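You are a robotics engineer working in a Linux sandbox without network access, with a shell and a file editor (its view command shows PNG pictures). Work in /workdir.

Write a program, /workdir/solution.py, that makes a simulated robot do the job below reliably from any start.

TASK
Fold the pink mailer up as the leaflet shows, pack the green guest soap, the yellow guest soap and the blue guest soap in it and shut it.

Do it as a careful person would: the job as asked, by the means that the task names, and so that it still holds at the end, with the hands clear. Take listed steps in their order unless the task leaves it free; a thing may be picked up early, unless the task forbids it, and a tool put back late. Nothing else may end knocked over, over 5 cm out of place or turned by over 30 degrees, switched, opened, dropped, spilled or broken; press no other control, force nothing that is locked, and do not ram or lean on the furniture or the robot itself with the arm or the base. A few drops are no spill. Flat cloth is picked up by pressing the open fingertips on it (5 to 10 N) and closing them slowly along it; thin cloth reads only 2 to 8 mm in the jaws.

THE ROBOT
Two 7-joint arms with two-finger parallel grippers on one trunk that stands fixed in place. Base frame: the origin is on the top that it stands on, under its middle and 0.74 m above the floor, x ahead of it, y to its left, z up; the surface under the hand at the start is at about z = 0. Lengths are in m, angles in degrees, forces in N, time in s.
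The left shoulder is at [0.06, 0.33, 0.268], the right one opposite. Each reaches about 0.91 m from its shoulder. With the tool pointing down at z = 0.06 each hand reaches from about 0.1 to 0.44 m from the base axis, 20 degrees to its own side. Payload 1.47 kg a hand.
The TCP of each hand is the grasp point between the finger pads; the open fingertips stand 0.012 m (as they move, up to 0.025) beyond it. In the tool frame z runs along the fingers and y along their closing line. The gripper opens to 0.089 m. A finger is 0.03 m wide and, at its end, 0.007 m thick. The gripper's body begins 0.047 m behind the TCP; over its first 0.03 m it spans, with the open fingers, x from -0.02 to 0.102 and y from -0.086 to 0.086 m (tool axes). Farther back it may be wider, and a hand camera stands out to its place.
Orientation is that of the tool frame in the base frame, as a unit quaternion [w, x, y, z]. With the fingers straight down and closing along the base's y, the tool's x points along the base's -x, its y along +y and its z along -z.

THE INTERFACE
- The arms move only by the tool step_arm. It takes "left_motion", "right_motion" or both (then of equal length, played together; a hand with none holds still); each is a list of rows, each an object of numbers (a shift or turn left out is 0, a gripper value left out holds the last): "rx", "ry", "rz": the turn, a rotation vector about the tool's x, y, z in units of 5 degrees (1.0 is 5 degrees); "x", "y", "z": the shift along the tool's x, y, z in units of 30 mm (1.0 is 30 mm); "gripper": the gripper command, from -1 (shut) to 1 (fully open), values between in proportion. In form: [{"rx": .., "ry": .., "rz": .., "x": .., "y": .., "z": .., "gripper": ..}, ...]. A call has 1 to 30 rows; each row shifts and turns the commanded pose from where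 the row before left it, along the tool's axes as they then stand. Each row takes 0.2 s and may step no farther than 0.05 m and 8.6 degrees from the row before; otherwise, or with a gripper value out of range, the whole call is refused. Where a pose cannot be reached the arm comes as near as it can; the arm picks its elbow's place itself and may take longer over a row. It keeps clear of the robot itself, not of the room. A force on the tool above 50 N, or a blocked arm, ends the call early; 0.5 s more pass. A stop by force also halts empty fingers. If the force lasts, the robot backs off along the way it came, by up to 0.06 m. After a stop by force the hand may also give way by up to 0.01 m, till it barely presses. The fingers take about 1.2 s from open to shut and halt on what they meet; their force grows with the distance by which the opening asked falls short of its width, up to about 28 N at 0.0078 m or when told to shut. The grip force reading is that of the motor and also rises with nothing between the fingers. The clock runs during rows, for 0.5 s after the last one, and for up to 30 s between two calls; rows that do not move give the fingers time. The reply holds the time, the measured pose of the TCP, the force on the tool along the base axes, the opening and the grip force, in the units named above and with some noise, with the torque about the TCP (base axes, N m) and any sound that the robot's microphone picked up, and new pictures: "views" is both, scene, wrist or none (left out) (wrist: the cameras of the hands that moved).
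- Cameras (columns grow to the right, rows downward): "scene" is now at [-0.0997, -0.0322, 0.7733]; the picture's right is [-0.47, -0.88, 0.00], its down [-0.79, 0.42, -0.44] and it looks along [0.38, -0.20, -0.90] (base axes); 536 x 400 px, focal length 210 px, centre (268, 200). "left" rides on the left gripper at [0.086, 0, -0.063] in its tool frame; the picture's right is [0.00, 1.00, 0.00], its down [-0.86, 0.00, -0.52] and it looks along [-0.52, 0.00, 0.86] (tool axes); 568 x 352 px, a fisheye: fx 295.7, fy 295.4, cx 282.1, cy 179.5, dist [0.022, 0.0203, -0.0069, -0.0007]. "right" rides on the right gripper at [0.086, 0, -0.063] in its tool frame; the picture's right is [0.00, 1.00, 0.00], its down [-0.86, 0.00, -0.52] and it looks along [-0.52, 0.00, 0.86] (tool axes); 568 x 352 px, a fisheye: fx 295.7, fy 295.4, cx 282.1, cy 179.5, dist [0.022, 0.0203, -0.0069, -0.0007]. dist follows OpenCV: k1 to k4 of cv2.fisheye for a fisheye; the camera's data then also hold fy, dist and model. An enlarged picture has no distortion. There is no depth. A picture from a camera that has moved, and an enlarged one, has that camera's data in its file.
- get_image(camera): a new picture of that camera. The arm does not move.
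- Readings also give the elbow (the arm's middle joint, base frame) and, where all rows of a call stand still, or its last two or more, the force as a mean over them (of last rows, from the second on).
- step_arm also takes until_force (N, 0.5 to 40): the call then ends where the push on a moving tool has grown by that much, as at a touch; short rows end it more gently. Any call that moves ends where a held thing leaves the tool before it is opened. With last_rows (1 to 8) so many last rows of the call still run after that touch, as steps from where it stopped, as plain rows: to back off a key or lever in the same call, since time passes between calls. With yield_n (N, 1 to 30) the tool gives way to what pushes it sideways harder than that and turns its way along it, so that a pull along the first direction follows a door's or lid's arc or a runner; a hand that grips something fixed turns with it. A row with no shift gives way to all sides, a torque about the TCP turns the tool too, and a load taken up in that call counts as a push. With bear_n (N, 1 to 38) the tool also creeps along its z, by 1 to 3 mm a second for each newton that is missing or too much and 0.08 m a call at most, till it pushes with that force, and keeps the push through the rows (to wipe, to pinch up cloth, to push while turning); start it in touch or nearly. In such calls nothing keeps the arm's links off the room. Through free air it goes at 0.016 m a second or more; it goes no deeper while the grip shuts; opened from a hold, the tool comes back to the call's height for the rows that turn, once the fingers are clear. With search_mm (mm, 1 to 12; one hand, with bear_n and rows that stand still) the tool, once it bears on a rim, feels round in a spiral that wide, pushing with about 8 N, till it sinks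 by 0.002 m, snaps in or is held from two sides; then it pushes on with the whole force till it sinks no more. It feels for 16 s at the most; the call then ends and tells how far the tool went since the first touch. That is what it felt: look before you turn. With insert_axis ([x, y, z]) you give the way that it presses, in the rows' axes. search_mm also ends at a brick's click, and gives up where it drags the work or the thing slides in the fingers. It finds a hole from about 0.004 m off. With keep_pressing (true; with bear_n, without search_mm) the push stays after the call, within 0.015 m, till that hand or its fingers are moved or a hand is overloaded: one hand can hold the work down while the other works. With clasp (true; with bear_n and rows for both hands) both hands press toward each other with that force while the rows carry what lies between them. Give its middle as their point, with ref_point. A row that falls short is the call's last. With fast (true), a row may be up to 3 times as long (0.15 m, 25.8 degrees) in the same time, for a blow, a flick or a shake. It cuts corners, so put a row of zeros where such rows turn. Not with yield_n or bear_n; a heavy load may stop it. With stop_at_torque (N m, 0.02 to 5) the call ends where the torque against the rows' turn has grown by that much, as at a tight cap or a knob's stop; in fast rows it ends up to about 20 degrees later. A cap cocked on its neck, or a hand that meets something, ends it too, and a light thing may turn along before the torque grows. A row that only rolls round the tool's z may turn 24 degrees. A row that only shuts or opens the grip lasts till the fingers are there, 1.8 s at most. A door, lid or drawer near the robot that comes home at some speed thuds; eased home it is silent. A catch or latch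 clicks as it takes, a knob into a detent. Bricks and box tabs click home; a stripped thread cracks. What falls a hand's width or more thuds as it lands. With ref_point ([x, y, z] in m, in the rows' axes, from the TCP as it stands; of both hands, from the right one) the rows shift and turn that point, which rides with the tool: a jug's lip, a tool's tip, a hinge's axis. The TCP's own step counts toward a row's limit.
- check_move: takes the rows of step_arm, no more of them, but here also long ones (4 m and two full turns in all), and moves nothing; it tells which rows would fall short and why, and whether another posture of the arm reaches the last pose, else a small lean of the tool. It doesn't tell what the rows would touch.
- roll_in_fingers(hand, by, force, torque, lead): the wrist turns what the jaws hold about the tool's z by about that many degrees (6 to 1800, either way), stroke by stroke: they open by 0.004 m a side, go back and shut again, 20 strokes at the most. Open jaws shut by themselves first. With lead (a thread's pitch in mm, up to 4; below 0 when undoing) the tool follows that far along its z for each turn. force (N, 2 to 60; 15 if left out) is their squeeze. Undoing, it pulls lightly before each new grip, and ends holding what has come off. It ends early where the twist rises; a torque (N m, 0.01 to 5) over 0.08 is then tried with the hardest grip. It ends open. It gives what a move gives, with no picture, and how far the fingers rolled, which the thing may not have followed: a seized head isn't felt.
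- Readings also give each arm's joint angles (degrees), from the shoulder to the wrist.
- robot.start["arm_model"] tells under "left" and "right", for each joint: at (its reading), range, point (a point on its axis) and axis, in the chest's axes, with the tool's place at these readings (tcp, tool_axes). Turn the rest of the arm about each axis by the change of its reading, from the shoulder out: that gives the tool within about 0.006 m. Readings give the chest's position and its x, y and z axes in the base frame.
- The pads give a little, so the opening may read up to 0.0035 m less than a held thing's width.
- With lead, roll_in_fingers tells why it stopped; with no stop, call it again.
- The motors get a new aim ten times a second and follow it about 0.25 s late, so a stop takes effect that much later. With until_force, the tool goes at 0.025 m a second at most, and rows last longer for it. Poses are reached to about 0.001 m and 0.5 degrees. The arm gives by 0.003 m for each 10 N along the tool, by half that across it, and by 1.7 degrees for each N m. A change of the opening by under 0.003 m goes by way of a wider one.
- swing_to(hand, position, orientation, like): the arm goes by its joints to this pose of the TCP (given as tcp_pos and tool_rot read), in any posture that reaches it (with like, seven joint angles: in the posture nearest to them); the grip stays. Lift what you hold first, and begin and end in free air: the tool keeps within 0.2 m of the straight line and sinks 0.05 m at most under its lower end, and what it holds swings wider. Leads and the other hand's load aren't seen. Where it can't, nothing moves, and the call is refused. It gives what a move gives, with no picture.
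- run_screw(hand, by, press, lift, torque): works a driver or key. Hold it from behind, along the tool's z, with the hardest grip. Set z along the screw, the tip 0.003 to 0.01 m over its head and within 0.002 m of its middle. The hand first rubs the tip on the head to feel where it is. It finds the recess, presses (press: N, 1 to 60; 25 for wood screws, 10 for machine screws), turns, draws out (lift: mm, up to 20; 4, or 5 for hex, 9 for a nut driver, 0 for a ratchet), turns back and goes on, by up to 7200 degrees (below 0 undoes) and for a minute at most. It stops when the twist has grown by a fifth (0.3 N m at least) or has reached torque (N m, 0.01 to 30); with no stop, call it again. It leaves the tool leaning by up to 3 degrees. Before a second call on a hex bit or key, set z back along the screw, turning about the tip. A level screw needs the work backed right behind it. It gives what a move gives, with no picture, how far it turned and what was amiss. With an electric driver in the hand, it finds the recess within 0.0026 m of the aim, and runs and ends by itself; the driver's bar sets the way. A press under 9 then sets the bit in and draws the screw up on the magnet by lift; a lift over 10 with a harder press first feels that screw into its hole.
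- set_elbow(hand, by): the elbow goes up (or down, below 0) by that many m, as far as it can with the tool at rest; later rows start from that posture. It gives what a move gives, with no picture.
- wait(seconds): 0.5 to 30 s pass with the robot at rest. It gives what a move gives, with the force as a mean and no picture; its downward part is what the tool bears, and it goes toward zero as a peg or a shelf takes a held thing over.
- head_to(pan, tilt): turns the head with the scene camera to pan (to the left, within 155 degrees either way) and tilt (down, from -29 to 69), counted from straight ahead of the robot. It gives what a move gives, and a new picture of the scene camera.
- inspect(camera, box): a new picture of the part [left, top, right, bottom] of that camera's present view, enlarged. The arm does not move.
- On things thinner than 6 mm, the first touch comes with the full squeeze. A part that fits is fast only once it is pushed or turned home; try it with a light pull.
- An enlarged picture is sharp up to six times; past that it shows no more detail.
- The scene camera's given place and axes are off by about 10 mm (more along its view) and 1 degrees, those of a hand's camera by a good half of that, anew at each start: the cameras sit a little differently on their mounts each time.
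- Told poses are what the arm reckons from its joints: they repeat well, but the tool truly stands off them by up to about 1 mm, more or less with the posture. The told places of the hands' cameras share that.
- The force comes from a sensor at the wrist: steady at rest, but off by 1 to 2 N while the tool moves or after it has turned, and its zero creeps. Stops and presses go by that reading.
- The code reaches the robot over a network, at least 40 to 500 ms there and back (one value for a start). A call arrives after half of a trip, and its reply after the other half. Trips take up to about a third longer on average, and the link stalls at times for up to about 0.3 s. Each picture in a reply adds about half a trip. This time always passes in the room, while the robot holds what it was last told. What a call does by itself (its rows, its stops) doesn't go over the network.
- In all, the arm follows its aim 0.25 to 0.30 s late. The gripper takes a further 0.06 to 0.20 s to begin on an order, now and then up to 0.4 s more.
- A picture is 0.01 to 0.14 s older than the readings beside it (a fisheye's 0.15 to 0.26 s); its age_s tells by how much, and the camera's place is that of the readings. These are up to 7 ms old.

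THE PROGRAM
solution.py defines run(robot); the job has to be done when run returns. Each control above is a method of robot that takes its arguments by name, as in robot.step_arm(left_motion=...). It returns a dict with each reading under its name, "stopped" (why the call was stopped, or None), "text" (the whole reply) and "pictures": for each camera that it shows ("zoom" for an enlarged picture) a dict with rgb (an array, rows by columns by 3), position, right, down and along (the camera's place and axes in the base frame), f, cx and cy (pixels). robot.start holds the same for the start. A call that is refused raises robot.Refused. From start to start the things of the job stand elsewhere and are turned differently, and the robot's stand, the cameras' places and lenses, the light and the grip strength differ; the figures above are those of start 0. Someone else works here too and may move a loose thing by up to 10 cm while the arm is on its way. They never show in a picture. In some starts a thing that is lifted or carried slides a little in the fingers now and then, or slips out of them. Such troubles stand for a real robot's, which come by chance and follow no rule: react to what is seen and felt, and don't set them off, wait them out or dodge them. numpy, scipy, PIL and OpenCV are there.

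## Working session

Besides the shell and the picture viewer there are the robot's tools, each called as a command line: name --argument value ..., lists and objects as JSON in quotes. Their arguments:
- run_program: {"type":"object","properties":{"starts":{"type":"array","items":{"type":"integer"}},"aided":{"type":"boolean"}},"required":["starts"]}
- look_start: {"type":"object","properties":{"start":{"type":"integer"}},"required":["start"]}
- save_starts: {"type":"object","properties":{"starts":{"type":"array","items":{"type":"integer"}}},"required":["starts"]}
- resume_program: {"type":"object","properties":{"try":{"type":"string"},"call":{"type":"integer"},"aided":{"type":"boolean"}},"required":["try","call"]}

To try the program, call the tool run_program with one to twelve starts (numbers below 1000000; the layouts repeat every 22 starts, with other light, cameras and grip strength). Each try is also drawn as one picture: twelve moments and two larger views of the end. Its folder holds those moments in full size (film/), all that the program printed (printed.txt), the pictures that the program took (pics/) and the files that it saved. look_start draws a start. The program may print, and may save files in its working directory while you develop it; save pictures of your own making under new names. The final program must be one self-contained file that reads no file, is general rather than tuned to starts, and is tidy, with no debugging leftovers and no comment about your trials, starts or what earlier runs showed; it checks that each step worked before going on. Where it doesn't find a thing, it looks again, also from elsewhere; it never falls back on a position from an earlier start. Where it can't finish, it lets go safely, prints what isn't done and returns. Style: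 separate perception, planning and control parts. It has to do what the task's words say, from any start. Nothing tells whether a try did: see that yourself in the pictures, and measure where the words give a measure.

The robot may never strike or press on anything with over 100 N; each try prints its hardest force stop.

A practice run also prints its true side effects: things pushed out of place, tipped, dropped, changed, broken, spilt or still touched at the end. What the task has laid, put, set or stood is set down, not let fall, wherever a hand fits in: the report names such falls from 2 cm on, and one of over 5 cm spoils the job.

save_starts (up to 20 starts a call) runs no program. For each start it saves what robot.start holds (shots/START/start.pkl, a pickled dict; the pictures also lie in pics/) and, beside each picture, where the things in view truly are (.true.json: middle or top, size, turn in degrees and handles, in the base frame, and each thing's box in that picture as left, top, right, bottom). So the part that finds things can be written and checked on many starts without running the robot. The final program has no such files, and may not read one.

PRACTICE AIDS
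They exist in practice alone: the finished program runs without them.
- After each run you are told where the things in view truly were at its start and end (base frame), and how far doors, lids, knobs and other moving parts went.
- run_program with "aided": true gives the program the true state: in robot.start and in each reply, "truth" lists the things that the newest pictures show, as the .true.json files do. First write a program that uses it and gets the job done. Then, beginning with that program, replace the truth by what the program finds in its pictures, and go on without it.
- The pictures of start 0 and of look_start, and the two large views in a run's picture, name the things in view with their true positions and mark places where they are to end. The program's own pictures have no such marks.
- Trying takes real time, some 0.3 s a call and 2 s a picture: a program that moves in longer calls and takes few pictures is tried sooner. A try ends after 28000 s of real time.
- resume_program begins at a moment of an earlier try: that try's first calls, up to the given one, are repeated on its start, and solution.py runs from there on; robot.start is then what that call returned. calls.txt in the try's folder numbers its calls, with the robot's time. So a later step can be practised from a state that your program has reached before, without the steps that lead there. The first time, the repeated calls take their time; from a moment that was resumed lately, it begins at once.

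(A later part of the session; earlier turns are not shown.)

```bash
cd /workdir && cat src/e_job.py
```

```text
# ======================================================================================================
# The job: the steps in their order, each one checked by a look
# ======================================================================================================

class Unfinished(Exception):
    """A step failed every time it was tried."""


def succeeds(action, *arguments):
    try:
        action(*arguments)
    except Trouble as trouble:
        print(f"{action.__name__.replace('_', ' ')}: {trouble}")
        return False
    return True


class Job:
    def __init__(self, robot):
        self.hands = Hands(robot)
        self.eyes = Eyes(self.hands.call)
        self.planner = Planner(robot.start)
        self.expected, self.at_work = None, []
        self.latched, self.set_down, self.pressed = set(), set(), False

    @property
    def scene(self):
        return self.eyes.scene

    @property
    def mailer(self):
        return self.scene.mailer

    @property
    def folds(self):
        return self.scene.mailer.folds

    def run(self):
        self.step("finding the mailer", lambda: self.scene, self.survey)
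        lead = self.planner.lead
        self.fold_long_walls(lead)
        for side in (-lead, lead):
            self.fold_side(side)
        self.pack()
        self.shut(lead)

    # ------------------------------------------------------------------ the order of work

    def fold_long_walls(self, side):
        self.step("raising the lid", lambda: lid_slope(self.folds) > 33, self.raise_lid, -side, at="flat")
        self.step("standing the lid", lambda: lid_slope(self.folds) > 68, self.stand_lid, side, at="lid")
        self.step("lifting the front wall", lambda: self.folds["front"] > 16, self.lift_front, side, at="front", tries=6)
        self.step("folding the front wall", lambda: self.folds["front"] > 82, self.fold_front, side, at="front")
        self.step("folding the back wall", lambda: self.folds["back"] > 82, self.fold_back, side, at=-side)

    def fold_side(self, side):
        name = NAME[side]
        self.step(f"folding the {name} ears", lambda: min(self.folds["front ear", side], self.folds["back ear", side]) > 65,
                  self.fold_ears, side, at=side)
        self.step(f"lifting the {name} side", lambda: side_chord(self.folds, side) > 36, self.lift_side, side,
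                  at=side, first=self.set_lid_upright, tries=5)
        self.step(f"locking the {name} side", lambda: side in self.latched, self.lock_side, side,
                  at=side, first=self.set_lid_upright)

    def pack(self):
        for _ in range(4 * len(SOAPS)):
            sides = {self.planner.nearer_side(soap) for colour, soap in self.scene.soaps.items() if colour in self.unpacked()}
            if sides:
                side = min(sides, key=lambda side: self.mailer.off(self.planner.stations[side]))
                self.prepare(side)
                self.attempt(self.pack_next, side)
            elif self.unpacked():
                self.attempt(self.seek_soaps)
        if self.unpacked():
            raise Unfinished("packing the soaps: " + ", ".join(self.unpacked()))

    def shut(self, side):
        for wing in (side, -side):
            self.step(f"folding the {NAME[wing]} wing", lambda: self.folds["wing", wing] > 86, self.fold_wing, wing, at=wing)
        self.step("bending the tuck", lambda: self.folds["tuck"] > 17, self.bend_tuck, side, at="shut")
        self.step("folding the tuck", lambda: self.folds["tuck"] > 40, self.fold_tuck, side)
        self.step("folding the lid", lambda: lid_slope(self.folds) > 115, self.fold_lid, side)
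        self.step("tucking in", lambda: lid_slope(self.folds) > 155, self.tuck_in, side)
        self.step("shutting the lid", lambda: self.pressed and lid_slope(self.folds) > 177, self.press_lid, side)

    def step(self, name, done, action, *arguments, at=None, first=None, tries=4):
        """Repeats an action, with the mailer at its station, until a look shows that it has worked."""
        for _ in range(tries):
            if not done() and at:
                self.prepare(at)
            if not done() and first:
                first(*arguments)
            if not done():
                self.attempt(action, *arguments)
        if not done():
            raise Unfinished(name)

    def prepare(self, name):
        """Clears the soaps out of the way and brings the mailer to a station."""
        station = self.planner.stations[name]
        for _ in range(24 if name == "flat" else 7):
            stray = [colour for colour, soap in self.scene.soaps.items()
                     if len(self.latched) < 2 and self.planner.in_the_way(soap)]
            if stray:
                self.attempt(self.park_one, stray)
            elif self.mailer.off(station) < (7 if name == "flat" else 14):
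                return
            else:
                self.attempt(self.carry if lid_slope(self.folds) > 62 else self.clasp, station)
        raise Unfinished("bringing the mailer to where it can be folded")

    def attempt(self, action, *arguments):
        """Carries an action out as far as it goes, clears the view and looks at what came of it."""
        self.expected = None
        succeeds(action, *arguments)
        for outlook in (LOOKOUT, *OUTLOOKS[::-1]):
            if succeeds(self.withdraw, outlook) and (not self.scene or self.eyes.look(self.expected or self.mailer)):
                return
        raise Unfinished("finding the mailer again")

    def expect(self, folds=(), place=None):
        """Tells the next look what the action under way should come to."""
        self.expected = self.mailer.moved(place or self.mailer).folded(folds)

    # ------------------------------------------------------------------ getting about

    def hover(self, side, path):
        """Brings a hand to above the start of a path, in a posture that suits all of it."""
        leeway, joints = self.planner.rehearse(side, path)
        if leeway < -10:
            raise Trouble("the arm has no room for that")
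        gate, *way_in = self.planner.way_in(side, path[0])
        self.hands.swing(side, gate, joints)
        self.at_work.append(side)
        self.hands.move({side: way_in})

    def reach(self, side, path):
        if side not in self.at_work:
            self.hover(side, path)
        self.hands.go({side: at_height(path[0], max(10, path[0][2]))})

    def land(self, side, path):
        """Comes down on the mailer at the start of a path, after a last glance from just above it."""
        self.reach(side, [shifted(path[0], z=45)] + path)
        self.eyes.confirm(NAME[-side])
        self.hands.move({side: path[0]}, 12)
        self.hands.settle(side)

    def withdraw(self, outlook):
        """Lifts the hands off, takes them out in the reverse order of their coming, and swings them to an outlook."""
        hands = self.hands
        hands.rise(hands.busy)
        while self.at_work:
            hands.rise(self.at_work[-1])
            side = self.at_work.pop()
            hands.move({side: self.planner.way_in(side, hands.aim[side])[::-1]})
        for side in NAME:
            self.swing_to(side, outlook)

    def swing_to(self, side, outlook):
        pose = AHEAD.pose(side, *outlook)
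        if not np.array_equal(pose, self.hands.aim[side]):
            self.hands.swing(side, pose, self.planner.best_posture(side, [pose])[1])

    def survey(self):
        self.eyes.turn_head()
        for side in NAME:
            self.hands.rise(side, LOOKOUT[2])
        views = []
        for outlook in OUTLOOKS:
            self.withdraw(outlook)
            views += self.eyes.all_views()
        self.eyes.survey(views)
        self.planner.lay_out(self.scene)

    # ------------------------------------------------------------------ moving the mailer

    def clasp(self, station):
        """Takes the blank between one finger of each hand and slides it toward a station.

        Fingertips have to bear on the table to meet the thin edge. One that would dig in waits for the card to come
        to it, and on a way where one would, both lift the blank a little.
        """
        hands, (stages, fingers) = self.hands, self.planner.next_slide(station)
        starts, ends = ({side: finger(stages[k], 6) for side, finger in fingers.items()} for k in (0, -1))
        for side in sorted(NAME, key=lambda side: starts[side][0] + side * starts[side][1]):
            self.hover(side, finger_path(fingers[side], stages))
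        hands.go({side: [drawn_back(pose, 150), drawn_back(pose, 50)] for side, pose in starts.items()})
        self.eyes.confirm(NAME[LEFT])
        hands.go({side: shifted(pose, z=10) for side, pose in starts.items()})
        heights = {side: pose[2] for side, pose in starts.items()}
        if max(heights.values()) < 9:
            heights = {side: max(z, heights[side] - 0.6) for side, z in hands.touch(starts).items()}

        def follow(mailers, clear, lift, pace, aside=0):
            hands.move({side: [at_height(finger(mailer, clear + side * aside), heights[side] + lift) for mailer in mailers]
                        for side, finger in fingers.items()}, pace)

        risk, waiting = max((dig_risk(side, [starts[side], finger(stages[0], 0)]), side) for side, finger in fingers.items())
        digs = any(dig_risk(side, [finger(stage, 0) for stage in stages]) > 0 for side, finger in fingers.items())
        lift = 2.5 if digs else -1.2
        self.expect(place=stages[-1])
        follow(stages[:1], 6, -1.2, 3)
        follow(stages[:1], -1.7, -1.2, 3, 7.7 * waiting * (risk > 0))
        follow(stages[:1], -1.7, lift, 1, 7.7 * waiting * (risk > 0))
        follow(stages[1:], -1.7, lift, 8)
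        follow(stages[-1:], 6, 3, 3)
        hands.move({side: drawn_back(pose, 150) for side, pose in ends.items()})

    def carry(self, station):
        """Slides the mailer by a finished side wall, or by the standing tuck while there is none."""
        hands, stages = self.hands, slide(self.mailer, self.mailer, station)

        def grips(side, mailers, gap, above=0):
            return [side_grip(mailer, side, 99.7, 30 + above, gap) if self.latched else tuck_grip(mailer, side, 0, gap, above)
                    for mailer in mailers]

        side = max(self.latched or NAME, key=lambda side: self.planner.rehearse(side, grips(side, stages, 36))[0])
        self.land(side, grips(side, stages[:1], 36, 30) + grips(side, stages, 36))
        hands.move({side: grips(side, stages[:1], 36)}, 12)
        hands.pinch(side, 14)
        self.expect(place=station)
        hands.move({side: grips(side, stages, 0, 1.5) + grips(side, stages[-1:], 0)}, 6)
        hands.grip(side, 30)
        hands.move({side: grips(side, stages[-1:], 30, 45)})

    # ------------------------------------------------------------------ folding

    def hold_down(self, side, path, hold, force, brace=(0, 0)):
        """The other hand presses the card to the table; this one goes to the start of its path."""
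        self.land(-side, [hold])
        self.hands.press(-side, force, brace)
        self.reach(side, path)

    def hold_for_side(self, side, path):
        """Holds the box by its far side wall once that stands, and by its bottom until then."""
        if -side in self.latched:
            self.land(-side, [side_grip(self.mailer, -side, 99.7, 18, 30)])
            self.hands.pinch(-side, 14)
            self.reach(side, path)
        else:
            self.hold_down(side, path, side_grip(self.mailer, -side, 76, 12, WIDE), 20)

    def raise_lid(self, side):
        mailer = self.mailer
        path = [lid_finger(mailer, side, 0, 202.5, 0)] + raise_lid(mailer, side)
        self.hold_down(side, path, mailer.pose(-side, 75, -35, 12, 20, gap=WIDE), 19)
        self.expect({"back": 36, "lid": 8})
        if lid_chord(self.folds) < 4:
            self.hands.bear(side, mailer.way(0, -1), 5.5)
            self.hands.move({side: loosen_lid(mailer, side, self.hands.aim[side])})
        self.hands.move({side: path[1:]})

    def push_lid(self, side, path, seconds):
        self.hold_down(side, path, self.mailer.pose(-side, 200, 10, 12, TO_FRONT), 25)
        self.hands.move({side: path}, 10)
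        self.hands.wait(seconds)
        self.hands.move({side: [pose for pose in path[::-1] if self.mailer.local(pose[:3])[1] < 130]})

    def stand_lid(self, side):
        self.expect({"back": 69, "lid": 9})
        self.push_lid(side, stand_lid(self.mailer, side, 134), 3)

    def fold_back(self, side):
        self.expect({"back": 87, **{("back ear", end): -12 for end in NAME}})
        self.push_lid(side, overfold_back(self.mailer, side), 30)

    def lift_front(self, side):
        edge = front_edge(self.mailer, side)
        path = [edge.pose(0, -5)] + edge.pry(4, 3.5, 55)
        self.hover(side, path)                  # the holding arm will bar the way there
        self.hold_down(side, path, self.mailer.pose(-side, -74, 12, 12, 20), 32)
        self.expect({"front": 24})
        push = self.hands.bear(side, -edge.out[:2], 9)
        self.hands.move({side: edge.pry(push, 3.5, 55) + edge.follow((45, 35, 25), (0, -3, -8))})

    def fold_front(self, side):
        mailer = self.mailer
        path = fold_front(mailer, side, 149)
        self.hold_down(side, path, mailer.pose(-side, 45, 16, 12, TO_FRONT, back=-6, gap=WIDE), 30, mailer.way(0, -5))
        self.expect({"front": 87, **{("front ear", end): -12 for end in NAME}})
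        self.hands.move({side: path})
        self.hands.wait(30)
        self.hands.move({side: leave_front(mailer, side, 149)})

    def fold_ears(self, side):
        strokes = fold_back_ear(self.mailer, side), fold_front_ear(self.mailer, side)
        self.hold_for_side(side, [pose for stroke in strokes for path in stroke for pose in path])
        self.expect({("back ear", side): 95, ("front ear", side): 95})
        for way_in, way_out in strokes:
            self.hands.move({side: way_in})
            self.hands.wait(5)
            self.hands.move({side: way_out})

    def lift_side(self, side):
        edge, rest = side_edge(self.mailer, side), side_chord(self.folds, side)
        start = [edge.pose(0, -5)] if rest < 7 else edge.follow([rest], -12) + edge.follow(sweep(rest, 60, 4), 2.5)
        upright = edge.follow([*sweep(65, 95, 5), *sweep(85, 45, 10)], 1) + [edge.pose(44, -15, -1, 8, 0)]
        self.hold_for_side(side, start + edge.pry(3, 0, 60) + upright)
        self.expect({("outer", side): 46})
        if rest < 7:
            start = edge.pry(self.hands.bear(side, -edge.out[:2], 6), 0, 60)
        self.hands.move({side: start + upright})

    def set_lid_upright(self, side):
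        """The ears lie low only if the back wall stands upright, but the wing of a lid beyond that bars the side flap."""
        slope = UPRIGHT
        for _ in range(2):
            if abs(lid_chord(self.folds) - UPRIGHT) > 1.3:
                self.attempt(self.trim_lid, side, slope)
                slope += np.clip(0.7 * (UPRIGHT - lid_chord(self.folds)), -5, 8)

    def trim_lid(self, side, slope):
        path = trim_lid(self.mailer, side, slope)
        self.hold_for_side(side, path)
        self.expect({"back": self.folds["back"] + UPRIGHT - lid_chord(self.folds)})
        self.hands.move({side: path})

    def lock_side(self, side):
        """Nudges the front wall upright, rolls the side over the ears and clicks its tab home."""
        mailer, hands, curl = self.mailer, self.hands, side_curl(self.folds, side)
        front = fold_front(mailer, side, 91) + leave_front(mailer, side, 91)
        roll = (roll_curled_side if curl > 80 else roll_side)(mailer, side)
        path = front + [at_height(front[-1], 130), at_height(roll[0], 130)] + roll
        self.hold_for_side(side, path + pinch_side(mailer, side))
        self.expect({("outer", side): 90, ("top", side): 90, ("inner", side): 90,
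                     ("front ear", side): 90, ("back ear", side): 90})
        hands.heard = ""
        hands.move({side: path})
        hands.move({side: pinch_side(mailer, side)}, 2.5)
        hands.wait(1)
        if 11 < hands.gap(side) < 26:
            hands.move({side: pinch_side_low(mailer, side)}, 1.5)
        if not 5 < hands.gap(side) < 14:
            raise Trouble("the side did not roll down")
        hands.move({side: [side_grip(mailer, side, 100, z, 3) for z in (-2, 3.5)]}, 1)
        hands.grip(side, 25)
        hands.move({side: side_grip(mailer, side, 99.7, 70, 25)})
        hands.grip(side, 0)
        hands.move({side: [side_grip(mailer, side, 98, z, 0) for z in (62, 51.5, 62)]}, 1.5)
        if "click" in hands.heard or curl > 165:    # a side that was down already may have clicked before
            self.latched.add(side)

    # ------------------------------------------------------------------ the soaps

    def unpacked(self):
        return [colour for colour in SOAPS
                if colour not in self.set_down or not is_packed(self.mailer, self.scene.soaps[colour])]

    def park_one(self, colours):
        for colour in colours:
            plan = self.planner.parking(colour)
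            if plan:
                return self.move_soap(colour, *plan)
        raise Trouble("no soap can be set aside")

    def pack_next(self, side):
        near = [colour for colour, soap in self.scene.soaps.items()
                if colour in self.unpacked() and self.planner.nearer_side(soap) == side]
        for colour in near:
            plan = self.planner.packing(colour)
            if plan:
                self.set_down.discard(colour)
                self.move_soap(colour, *plan)
                self.set_down.add(colour)
                return
        self.park_one(near)

    def seek_soaps(self):
        for outlook in OUTLOOKS:
            self.withdraw(outlook)
            self.eyes.find_soaps(self.eyes.all_views())

    def move_soap(self, colour, grasp, path):
        try:
            self.carry_soap(grasp, [self.grasp_soap(colour, grasp, path), *path[1:]])
        except Blocked:
            self.planner.failures.append((colour, grasp.kind))
            raise

    def grasp_soap(self, colour, grasp, path):
        hands, side = self.hands, grasp.side
        if side * path[0][1] > 0:
            self.swing_to(-side, STANDBY)
        self.reach(side, [shifted(with_gap(path[0], grasp.open), z=60)] + path)
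        soap = grasp.squared(self.eyes.confirm_soap(NAME[side], colour))
        hands.move({side: [grasp.pose(soap, lift, grasp.open) for lift in (30, 0)]}, 12)
        hands.grip(side, grasp.tight)
        hands.wait(1)
        return grasp.pose(soap, 0, grasp.tight)

    def carry_soap(self, grasp, path):
        """Sets the soap down at the end of the path, or back at its start if the way turns out to be barred."""
        hands, side = self.hands, grasp.side
        try:
            hands.set_down(side, path, grasp.span)
        except Trouble:
            if hands.holds(side, grasp.span):
                reached = np.argmin([np.linalg.norm(pose[:3] - hands.aim[side][:3]) for pose in path[1:]])
                hands.set_down(side, path[reached + 1::-1], grasp.span)
            raise
        finally:
            loose = min(WIDE, max(hands.gap(side) + 2, grasp.width) + 5)
            hands.grip(side, loose)
            hands.wait(1)
        hands.move({side: with_gap(path[-2], loose)}, 10)

    # ------------------------------------------------------------------ shutting

    def fold_wing(self, side):
        way_in, way_out = fold_wing(self.mailer, side)
        self.land(-side, [tuck_grip(self.mailer, -side, 58, 40)])
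        self.hands.pinch(-side, 6)
        self.reach(side, way_in + way_out)
        self.expect({("wing", side): 96})
        self.hands.move({side: way_in})
        self.hands.wait(5)
        self.hands.move({side: way_out})

    def hold_by_rim(self, side, path):
        """The other hand leans on the outer edge of its side wall, clear of the closing lid."""
        hold = self.mailer.pose(-side, 104.7, -3, 56, TO_END, 20, at=(-7, 0, 0))
        self.land(-side, [shifted(hold, z=10)])
        self.hands.move({-side: [shifted(hold, z=2), shifted(hold, self.mailer.way(-2 * side, -1.5), -13.5)]}, 1)
        self.reach(side, path)

    def bend_tuck(self, side):
        def grip(tuck, gap=0, above=0):
            return tuck_grip(self.mailer, side, -15, gap, above, 14, tuck=tuck)

        rest = self.folds["tuck"]
        path = [grip(tuck) for tuck in (*sweep(rest, 55, 5), *sweep(50, 30, 5))]
        self.hold_by_rim(side, [grip(rest, 40, 45)] + path)
        self.hands.move({side: grip(rest, 40)}, 12)
        self.hands.pinch(side, 6)
        self.expect({"tuck": 26})
        self.hands.move({side: path})
        self.hands.grip(side, 30)
        self.hands.move({side: grip(30, 30, 60)})

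    def fold_tuck(self, side):
        path = fold_tuck(self.mailer, side)
        self.hold_by_rim(side, path)
        self.expect({"tuck": 50})
        self.hands.move({side: path})

    def fold_lid(self, side):
        path = lower_lid(self.mailer, side, 160)
        self.hold_by_rim(side, path)
        self.expect({"back": 91, "lid": 33})
        self.hands.move({side: path + path[:6:-2]})

    def tuck_in(self, side):
        path = tuck_in(self.mailer, side)
        self.hold_by_rim(side, path)
        self.expect({"back": 91, "lid": 87, "tuck": 91})
        self.hands.move({side: path})

    def press_lid(self, side):
        """Presses the lid home, and sets the front wall upright, which the tuck has pushed out."""
        lid, front = lower_lid(self.mailer, side, 182), fold_front(self.mailer, side, 90, -25)
        path = lid + [at_height(lid[-1], 70), at_height(front[0], 70)] + front + front[:1]
        self.hold_by_rim(side, path)
        self.expect({"lid": 180 - self.folds["back"], "tuck": 90})
        self.hands.move({side: path})
        self.pressed = True


def run(robot):
    job = Job(robot)
    try:
        job.run()
        print("The mailer is folded, packed and shut.")
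    except Unfinished as reason:
        print(f"Not done, nor anything after it: {reason}.")
        for side in (job.hands.busy, -job.hands.busy):
            succeeds(job.hands.rise, side)
```

```bash
cd /workdir && cat src/b_perception.py
```

```text
# ======================================================================================================
# Perception: from pictures to the mailer, the soaps and the free table
# ======================================================================================================

def ramp(values, zero, one):
    return np.clip((values - zero) / (one - zero), 0, 1)


def lookup(image, pixels):
    """The image's values at any array of (column, row) places; zero outside it."""
    return ndimage.map_coordinates(image, [pixels[..., 1], pixels[..., 0]], order=1)


class View:
    """One picture with its camera, and maps of its colours; hues count from that of the green mat."""

    def __init__(self, camera, picture):
        self.camera = camera
        self.told_place = np.array(picture["position"]) * 1000
        self.told_axes = np.array([picture["right"], picture["down"], picture["along"]])
        self.told_focal = np.array([picture["f"], picture.get("fy", picture["f"])])
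        self.centre = np.array([picture["cx"], picture["cy"]]) - 0.5
        self.fisheye = picture["dist"] if picture.get("model") == "fisheye" else None
        self.correct(np.zeros(7))

        red, green, blue = np.moveaxis(cv2.GaussianBlur(np.float32(picture["rgb"]), (0, 0), 0.7) + 4, 2, 0)
        warm, cold = np.log(red / green), np.log(blue / green)
        greenish = (warm < -0.15) & (green > 30)
        mat_hue = (np.median(warm[greenish]), np.median(cold[greenish])) if greenish.mean() > 0.02 else (-0.38, -0.06)
        warm, cold, light = warm - mat_hue[0], cold - mat_hue[1], (red + green + blue) / 3
        lit, bright = ramp(light, 20, 32), ramp(light, 40, 60)
        self.mat = lit * ramp(warm, 0.24, 0.14) * ramp(abs(cold), 0.15, 0.09)
        self.pink = lit * ramp(warm, 0.54, 0.66) * ramp(cold, -0.12, -0.03)
        self.paper = bright * ramp(abs(warm - 0.43), 0.18, 0.11) * ramp(abs(cold + 0.07), 0.16, 0.09)
        self.wrapper = {
            "green": bright * ramp(cold, -0.07, -0.15) * ramp(abs(warm - 0.2), 0.2, 0.12),
            "yellow": bright * ramp(cold, -0.17, -0.3) * ramp(warm, 0.26, 0.36),
            "blue": bright * ramp(cold, 0.03, 0.1) * ramp(abs(warm - 0.22), 0.2, 0.12)}
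        self.card = 1.3 * self.pink - 0.7 * self.mat - 0.3 * ramp(light, 35, 60)
        self.telling = np.ones_like(self.card)
        self.redness = red * math.exp(-mat_hue[0] - 0.42) + 0.5 * blue * math.exp(-mat_hue[1]) - 1.5 * green

    def correct(self, error):
        """Takes in how the camera sits off its told place (3), is turned (3) and magnifies (1, per cent)."""
        self.place = self.told_place + error[:3] @ self.told_axes
        self.axes = turn(error[3:6]) @ self.told_axes
        self.focal = self.told_focal * (1 + error[6] / 100)

    def projection(self):
        return np.array([[self.focal[0], 0, self.centre[0]], [0, self.focal[1], self.centre[1]], [0, 0, 1]]) @ self.axes

    def discount(self, earlier, blank):
        """Sets aside what was pink and no part of the blank in an earlier view from here, as the leaflet's drawings."""
        beside = cv2.dilate(silhouette(earlier, blank.panel_frames()), np.ones((11, 11))) == 0
        decoys = cv2.dilate(np.float32(beside & (earlier.pink > 0.5)), np.ones((3, 3)))
        self.telling = 1 - cv2.warpPerspective(decoys, self.projection() @ np.linalg.inv(earlier.projection()),
                                               self.card.shape[::-1])
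        self.card = np.minimum(self.card, self.telling)

    def pixels(self, points):
        seen = (points - self.place) @ self.axes.T
        if self.fisheye is None:
            scale = 1 / np.maximum(seen[..., 2], 1)
        else:
            radius = np.hypot(seen[..., 0], seen[..., 1]) + 1e-9
            angle = np.minimum(np.arctan2(radius, seen[..., 2]), 1.5)
            scale = angle * np.polyval([*self.fisheye[::-1], 1], angle ** 2) / radius
        return self.centre + self.focal * seen[..., :2] * scale[..., None]


def outline_marks(outline, spacing=8):
    """Evenly spaced points on an outline, and each again a little way along it."""
    marks = []
    for a, b in zip(outline, np.roll(outline, -1, 0)):
        length = np.linalg.norm(b - a)
        count = int(length / spacing)
        marks += [[a + (b - a) * ((k + 0.5) / count + step / length) for step in (0, 1)] for k in range(count)]
    return np.array(marks)


MARKS = {name: outline_marks(panel[3]) for name, panel in PANELS.items()}


def outlines(frames):
    return [PANELS[name][3] @ axes[:, :2].T + origin for name, (axes, origin) in frames.items()]


def silhouette(view, frames):
    corners = outlines(frames)
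    pixels = np.int32(view.pixels(np.vstack(corners)) * 16)
    mask = np.zeros(view.pink.shape, np.uint8)
    for polygon in np.split(pixels, np.cumsum(list(map(len, corners)))[:-1]):
        cv2.fillPoly(mask, [polygon], 1, shift=4)
    return mask


def overlap(views, mailer):
    """How well the mailer's silhouette covers pink and nothing else."""
    frames = mailer.panel_frames()
    masks = [silhouette(view, frames) for view in views]
    return sum(cv2.mean(view.card, mask)[0] * cv2.countNonZero(mask) for view, mask in zip(views, masks))


def is_recognised(views, mailer):
    """Whether the silhouette covers much pink, and hardly any of the mat."""
    masks = [silhouette(view, mailer.panel_frames()) > 0 for view in views]
    pink, mat = np.hstack([[(view.pink * view.telling)[mask], view.mat[mask]] for view, mask in zip(views, masks)])
    return len(pink) > 2000 and pink.mean() > 0.35 and mat.mean() < 0.06


def climb(score, values, steps, rounds):
    """Pattern search for the values that score best, halving the steps each round."""
    values, best = np.array(values, float), score(values)
    for scale in 0.5 ** np.arange(rounds):
        moved = True
        while moved:
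            moved = False
            for step in np.vstack([np.diag(steps), -np.diag(steps)]) * scale:
                while (trial := score(values + step)) > best:
                    values, best, moved = values + step, trial, True
    return best, values


class Contour:
    """Where a view shows the edges of the mailer's silhouette, looked for within `reach` pixels."""

    def __init__(self, view, mailer, reach):
        self.view, frames = view, mailer.panel_frames()
        marks = self._marks(frames, 0)
        along = marks[:, 1] - marks[:, 0]
        normals = along[:, ::-1] * [1, -1] / (np.linalg.norm(along, axis=1, keepdims=True) + 1e-9)

        def across(image, offsets):
            return lookup(image, marks[:, None, 0] + normals[:, None] * np.asarray(offsets)[..., None])

        covered = across(np.float32(silhouette(view, frames)), [-5, -2.5, 2.5, 5])
        before, behind = covered[:, :2].max(1), covered[:, 2:].max(1)
        normals[behind > before] *= -1
        self.faces = np.sign(((self._marks(frames, 1) - marks)[:, 0] * normals).sum(1))[:, None, None]
        offsets = np.arange(-reach - 2, reach + 2.1, 0.5)
        fall = across(view.redness, offsets - 1) - across(view.redness, offsets + 1)
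        border = across(view.pink, offsets - 2.5) * (1 - across(view.pink, offsets + 2.5)) > 0.5
        border &= across(view.telling, offsets - 1) * across(view.telling, offsets + 4) > 0.5
        peak = np.argmax(fall * border * (1 - 0.5 * (offsets / (reach + 2)) ** 2), 1)
        top = fall[np.arange(len(peak)), peak][:, None]
        weights = np.maximum(fall - top / 2, 0) * (abs(offsets - offsets[peak][:, None]) <= 2) + 1e-9
        found = (weights * offsets).sum(1) / weights.sum(1)
        self.kept = (np.minimum(before, behind) < 0.1) & border[np.arange(len(peak)), peak] & (top[:, 0] > 3)
        self.normals, self.found = normals[self.kept], (marks[:, 0] + normals * found[:, None])[self.kept]

    def _marks(self, frames, faces):
        """The pixels of the marks on the card's inner (1) or outer (-1) face."""
        points = np.vstack([MARKS[name] @ axes[:, :2].T + origin for name, (axes, origin) in frames.items()])
        inward = np.repeat([axes[:, 2] for axes, _ in frames.values()], list(map(len, MARKS.values())), 0)
        return self.view.pixels(points + HALF_CARD * faces * inward[:, None])

    def misses(self, frames):
        return ((self._marks(frames, self.faces)[self.kept, 0] - self.found) * self.normals).sum(1)


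def fit_contours(views, build, values, spreads, reaches):
    """Fits the values, from which `build` makes a mailer, to the contours; `spreads` say how far each may be off."""
    prior = values = np.array(values, float)
    for reach in reaches:
        mailer = build(values)
        contours = [Contour(view, mailer, reach) for view in views]

        def misses(trial):
            frames = build(trial).panel_frames()
            return np.concatenate([contour.misses(frames) for contour in contours])

        start = misses(values)
        slopes = np.transpose([misses(values + step) - start for step in np.diag(spreads) / 100]) * 100
        change = np.zeros(len(values))
        for _ in range(5):
            weights = 1 / (1 + ((start + slopes @ change) / (0.25 * reach)) ** 2)
            change = np.linalg.solve(slopes.T * weights @ slopes + 2 * np.eye(len(values)),
                                     -slopes.T @ (weights * start) - 2 * (values - prior) / spreads)
        values = values + change * spreads
    return values


def find_flat_blank(views):
    """The flat blank's rough place, with no hint."""
    def blank(values):
        return Mailer(*(values[:2] - spin(values[2]) @ [0, 55]), values[2])

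    tries = [climb(lambda values: overlap(views, blank(values)), [150, 0, yaw], [48, 48, 16], 4)
             for yaw in range(0, 360, 45)]
    return blank(max(tries, key=lambda one: one[0])[1])


def place_mailer(views, mailer):
    """The score and the mailer, folded as it is, at the place nearby that matches best."""
    score, place = climb(lambda values: overlap(views, Mailer(*values, mailer.folds)),
                         [*mailer.xy, mailer.yaw], [24, 24, 8], 4)
    return score, Mailer(*place, mailer.folds)


def search_mailer(views, shapes, spots):
    """The mailer's rough place: near where one of its possible shapes lies, or at any of the spots."""
    guesses = [shape.moved(place) for shape in shapes for place in shapes]
    elsewhere = [Mailer(*spot, shapes[0].yaw, shapes[0].folds) for spot in spots]
    starts = [max(group, key=lambda guess: overlap(views, guess)) for group in (guesses, elsewhere)]
    return max((place_mailer(views, start) for start in starts), key=lambda found: found[0])[1]


def read_folds(views, before, expected):
    """The mailer's exact place and folds after an action that may or may not have come to what was expected."""
    loose = [name for name in PANELS if expected.folds[name] != before.folds[name] or name == "lid"]

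    def score(mailer):
        surprises = {name: min(abs(fold - expected.folds[name]), abs(fold - before.folds[name]) + 15)
                     for name, fold in mailer.folds.items()}
        return overlap(views, mailer) - sum(3 * by + 200 * (name not in loose) for name, by in surprises.items() if by)

    def scan(mailer, names):
        for name in names:
            folds = [mailer.folds[name], expected.folds[name], before.folds[name], *range(-6, 121, 12)]
            for step in (6, 3, 1.5, 0):
                mailer = max((mailer.folded({name: fold}) for fold in folds), key=score)
                folds = mailer.folds[name] + np.array([0, -step, step])
        return place_mailer(views, mailer)[1]

    def build(values):
        return Mailer(*values[:3], zip(creased, values[3:]))

    shapes = [before.folded({name: np.interp(part, [0, 1], [before.folds[name], expected.folds[name]]) for name in loose})
              for part in (1, 0, 0.3, 0.6)]
    mailer = scan(max((scan(shape, loose) for shape in shapes), key=score), list(PANELS)[1:])
    creased = [name for name in PANELS if abs(mailer.folds[name]) > 3.5 or name == "lid"]
    sure = [name not in (*loose, "front", "back") and mailer.folds[name] == before.folds[name] for name in creased]
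    return build(fit_contours(views, build, [*mailer.xy, mailer.yaw, *map(mailer.folds.get, creased)],
                              np.array([8, 8, 3, *np.where(sure, 1.5, 6)]), (5, 3, 3)))


def calibrate(views, blank):
    """Finds each camera's mounting error from views of the flat blank from several sides."""
    cameras = sorted({view.camera for view in views})

    def errors(values):
        return dict(zip(cameras, np.reshape(values[3:], (-1, 7))))

    def build(values):
        for view in views:
            view.correct(errors(values)[view.camera])
        return Mailer(*values[:3])

    spreads = [[12, 12, 20, 1.2, 1.2, 1.2, 0.5] if camera == "scene" else [7, 7, 10, 0.7, 0.7, 0.7, 0.5]
               for camera in cameras]
    values = fit_contours(views, build, [*blank.xy, blank.yaw] + [0] * 7 * len(cameras),
                          np.concatenate([[50, 50, 20], *spreads]), (16, 12, 8, 5, 3, 3))
    return errors(values), build(values)


def find_soap(views, colour, spots):
    """The soap of that colour near one of the spots, by its two coloured ends and the paper band between them."""
    length, width, height = SOAP_SIZE
    top = np.array([[(x, y, height) for x in xs for y in np.linspace(-20, 20, 7)]
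                    for xs in ((-32, -26, -20, -15), (15, 20, 26, 32), (-9, -3, 3, 9))])
    rim = outline_marks(np.array([(1, 1), (1, -1), (-1, -1), (-1, 1)]) * [length / 2 + 3, width / 2 + 3])[:, 0]
    around = np.array([[(*mark, z) for mark in rim] for z in (0, height)])
    best = (0.45, None)
    for view in views:
        wrapper = view.wrapper[colour]
        either = np.minimum(wrapper + view.paper, 1)

        def score(values):
            on, off = (view.pixels(Frame(*values).placed(points)) for points in (top, around))
            parts = [*lookup(wrapper, on[:2]).mean(1), lookup(view.paper, on[2]).mean()]
            return (min(parts) + np.mean(parts) + lookup(either, on).mean()) / 3 - lookup(either, off).min(0).mean() / 2

        pixels = view.pixels(np.column_stack([spots, np.full(len(spots), height)]))
        blur = 12 * view.focal[0] / view.place[2]
        likely = lookup(cv2.GaussianBlur(wrapper, (0, 0), blur) * cv2.GaussianBlur(view.paper, (0, 0), blur), pixels)
        for _ in range(4):
            if likely.max() < 0.05:
                break
            spot = spots[likely.argmax()]
            likely[np.linalg.norm(spots - spot, axis=1) < 50] = 0
            for start in sorted(([*spot, yaw] for yaw in range(0, 180, 15)), key=score)[-4:]:
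                value, found = climb(score, start, [4, 4, 8], 4)
                if value > best[0]:
                    best = value, Frame(*found)
    return best[1]


class Table:
    """A map of the table from above: how far the mat reaches, and where other things stand on it."""

    CELL, CORNER, SHAPE = 4, np.array([-400, -1000]), (280, 500)
    CELLS = CORNER + CELL * np.moveaxis(np.indices(SHAPE), 0, -1)

    def __init__(self, views, blank):
        points = np.dstack([self.CELLS, np.zeros(self.SHAPE)])
        green = np.any([ndimage.binary_opening(lookup(view.mat, view.pixels(points)) > 0.5) for view in views], 0)
        covered = np.linalg.norm(self.CELLS - blank.xy, axis=2) < 300
        covered[covered] = blank.distance(points[covered]) < 8
        self.bare = green | covered
        patches = ndimage.label(ndimage.binary_opening(self.bare, iterations=2))[0]
        mat = green & (patches == 1 + np.argmax(np.bincount(patches.ravel())[1:]))      # the blank may overhang
        outline = cv2.boxPoints(cv2.minAreaRect(np.float32(self.CELLS[mat])))
        self.low, self.high = np.sort(outline, 0)[1:3]
        self.inset = -outline_distance(self.CELLS.reshape(-1, 2), outline).reshape(self.SHAPE)
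        self.mark_things([])

    def mark_things(self, soaps):
        """Whatever hides the mat and is not known is a thing; a deep one may rise like the leaning leaflet."""
        things = ~self.bare & (self.inset > 25)
        for place, radius in [(post, 100) for post in POSTS] + [(soap.xy, 60) for soap in soaps]:
            things &= np.linalg.norm(self.CELLS - place, axis=2) > radius
        things = ndimage.binary_opening(things, np.ones((4, 4)))
        outside, nearest = ndimage.distance_transform_edt(~things, self.CELL, return_indices=True)
        self.to_thing = outside - ndimage.distance_transform_edt(things, self.CELL)
        depth = ndimage.distance_transform_edt(things, (self.CELL, 1000))
        self.height = np.clip(2 * ndimage.maximum_filter(depth, (1, 15)), 65, 280)[tuple(nearest)]

    def at(self, layer, points):
        cells = (np.asarray(points)[..., :2] - self.CORNER) / self.CELL
        return ndimage.map_coordinates(layer, cells.reshape(-1, 2).T, order=1, mode="nearest").reshape(cells.shape[:-1])

    def spares_edge(self, path):
        """Whether fingertips on that path never catch on the table's far edge; leaning outward, they ride up on it."""
        inset = self.at(self.inset, path)
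        least, (outward, sideways) = np.minimum.accumulate(inset), np.array(path)[:, 4:6].T
        return ((least > 0) | (inset < np.maximum(least, -42) + 1) | (outward > 0.5 * abs(sideways) + 0.1)).all()

    def free_spots(self, spacing):
        every = np.s_[::spacing // self.CELL, ::spacing // self.CELL]
        return self.CELLS[every][np.minimum(self.inset, self.to_thing)[every] > 20]

    def free_ahead(self, y, half_width):
        """The x at which the first thing stands in a lane straight ahead."""
        x = self.CELLS[..., 0]
        return x[(self.to_thing < 0) & (x > 250) & (abs(self.CELLS[..., 1] - y) <= half_width)].min(initial=1000) - 2


class Scene:
    """All that is known of the things: the table's map, the mailer and the soaps by colour."""

    def __init__(self, table, mailer):
        self.table, self.mailer, self.soaps = table, mailer, {}

    def room_around(self, points, berth=0):
        """How near each point comes to the mast, the arms' bases and the strange things on the table."""
        x, y, z = np.moveaxis(points, -1, 0)
        mast, base = np.hypot(x, y), np.hypot(x - POSTS[1, 0], abs(y) - POSTS[1, 1])
        table = self.table
        return np.min([mast - 18, np.maximum(mast - 51, z - 80),
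                       np.max([abs(x - 30) - 55, abs(y) - 25, abs(z - 90) - 12], 0),
                       base - 66 - berth, np.maximum(base - 115, abs(z - 270) - 80),
                       np.maximum(table.at(table.to_thing, points), (z - table.at(table.height, points)) / 2)], 0)

    def to_soaps(self, points, but=None):
        others = [soap_distance(soap, points) for colour, soap in self.soaps.items() if colour != but]
        return np.min(others + [np.full(points.shape[:-1], 1000)], 0)


class Eyes:
    """Takes the pictures and keeps the scene up to date."""

    def __init__(self, call):
        self.call, self.errors, self.scene = call, {}, None
        self.overview, self.backdrops = None, []

    def _view(self, camera, picture):
        view = View(camera, picture)
        view.correct(self.errors.get(camera, np.zeros(7)))
        for earlier, blank in self.backdrops:
            if np.linalg.norm(view.place - earlier.place) < 5:
                view.discount(earlier, blank)
        return view

    def picture(self, camera):
        return self._view(camera, self.call("get_image", camera=camera)["pictures"][camera])

    def turn_head(self):
        self.overview = self._view("scene", self.call("head_to", pan=0, tilt=69)["pictures"]["scene"])

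    def close_up(self, *mailers):
        """The part of the scene camera's view where the mailer may be, enlarged."""
        corners = self.overview.pixels(np.vstack([part for mailer in mailers for part in outlines(mailer.panel_frames())]))
        size = np.array(self.overview.pink.shape[::-1]) - 1
        half = size / 2 * min(1, ((np.ptp(corners, axis=0) + 0.22 * self.overview.focal) / size).max())
        middle = np.clip((corners.min(0) + corners.max(0)) / 2, half, size - half)
        box = np.int32([middle - half, middle + half]).ravel().tolist()
        return self._view("scene", self.call("inspect", camera="scene", box=box)["pictures"]["zoom"])

    def all_views(self):
        return [self.picture(camera) for camera in (*NAME.values(), "scene")]

    def survey(self, views):
        """From several rounds of views: the cameras' errors, the blank, the soaps and the table's map."""
        blank = find_flat_blank(views[-3:])
        sharp = [view for view in views if view.camera != "scene"] + [self.close_up(blank)]
        self.errors, blank = calibrate(sharp, blank)
        for view in views:
            view.correct(self.errors[view.camera])
        self.scene, self.backdrops = Scene(Table(views, blank), blank), [(view, blank) for view in views[-3:]]
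        self.find_soaps(sharp)
        self.scene.table.mark_things(self.scene.soaps.values())

    def find_soaps(self, views):
        """Looks for every soap all over the mat."""
        table = self.scene.table
        for colour in SOAPS:
            soap = find_soap(views, colour, table.CELLS[table.inset > 8])
            if soap and table.at(table.inset, soap.xy) > 8:
                self.scene.soaps[colour] = soap

    def look(self, expected):
        """Finds the mailer and the soaps anew; tells whether the mailer was recognised."""
        views, shapes = self.all_views(), (expected, self.scene.mailer)
        place = search_mailer(views, shapes, self.scene.table.free_spots(64))
        expected, before = (shape.moved(place) for shape in shapes)
        sharp = views[:2] + [self.close_up(before, expected)]
        found = read_folds(sharp, before, expected)
        self.find_soaps(sharp)
        if is_recognised(sharp, found):
            self.scene.mailer = found
        return self.scene.mailer is found

    def confirm(self, camera):
        """A last glance before a hand lands: the mailer must still be where it was."""
        views, mailer = [self.picture(camera)], self.scene.mailer
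        score, found = place_mailer(views, mailer)
        if found.off(mailer) > 12 and overlap(views, mailer) < 0.9 * score:
            raise Trouble("the mailer is no longer where it was")

    def confirm_soap(self, camera, colour):
        """The soap as seen from right above it."""
        soap = self.scene.soaps.pop(colour)
        found = find_soap([self.picture(camera)], colour, soap.xy + block_points((-11, 11), (-11, 11)))
        if found:
            found.yaw = soap.yaw + wrap(2 * (found.yaw - soap.yaw)) / 2
            self.scene.soaps[colour] = found
        if not found or found.off(soap, 35) > 16:
            raise Trouble(f"the {colour} soap is no longer where it was")
        return found
```

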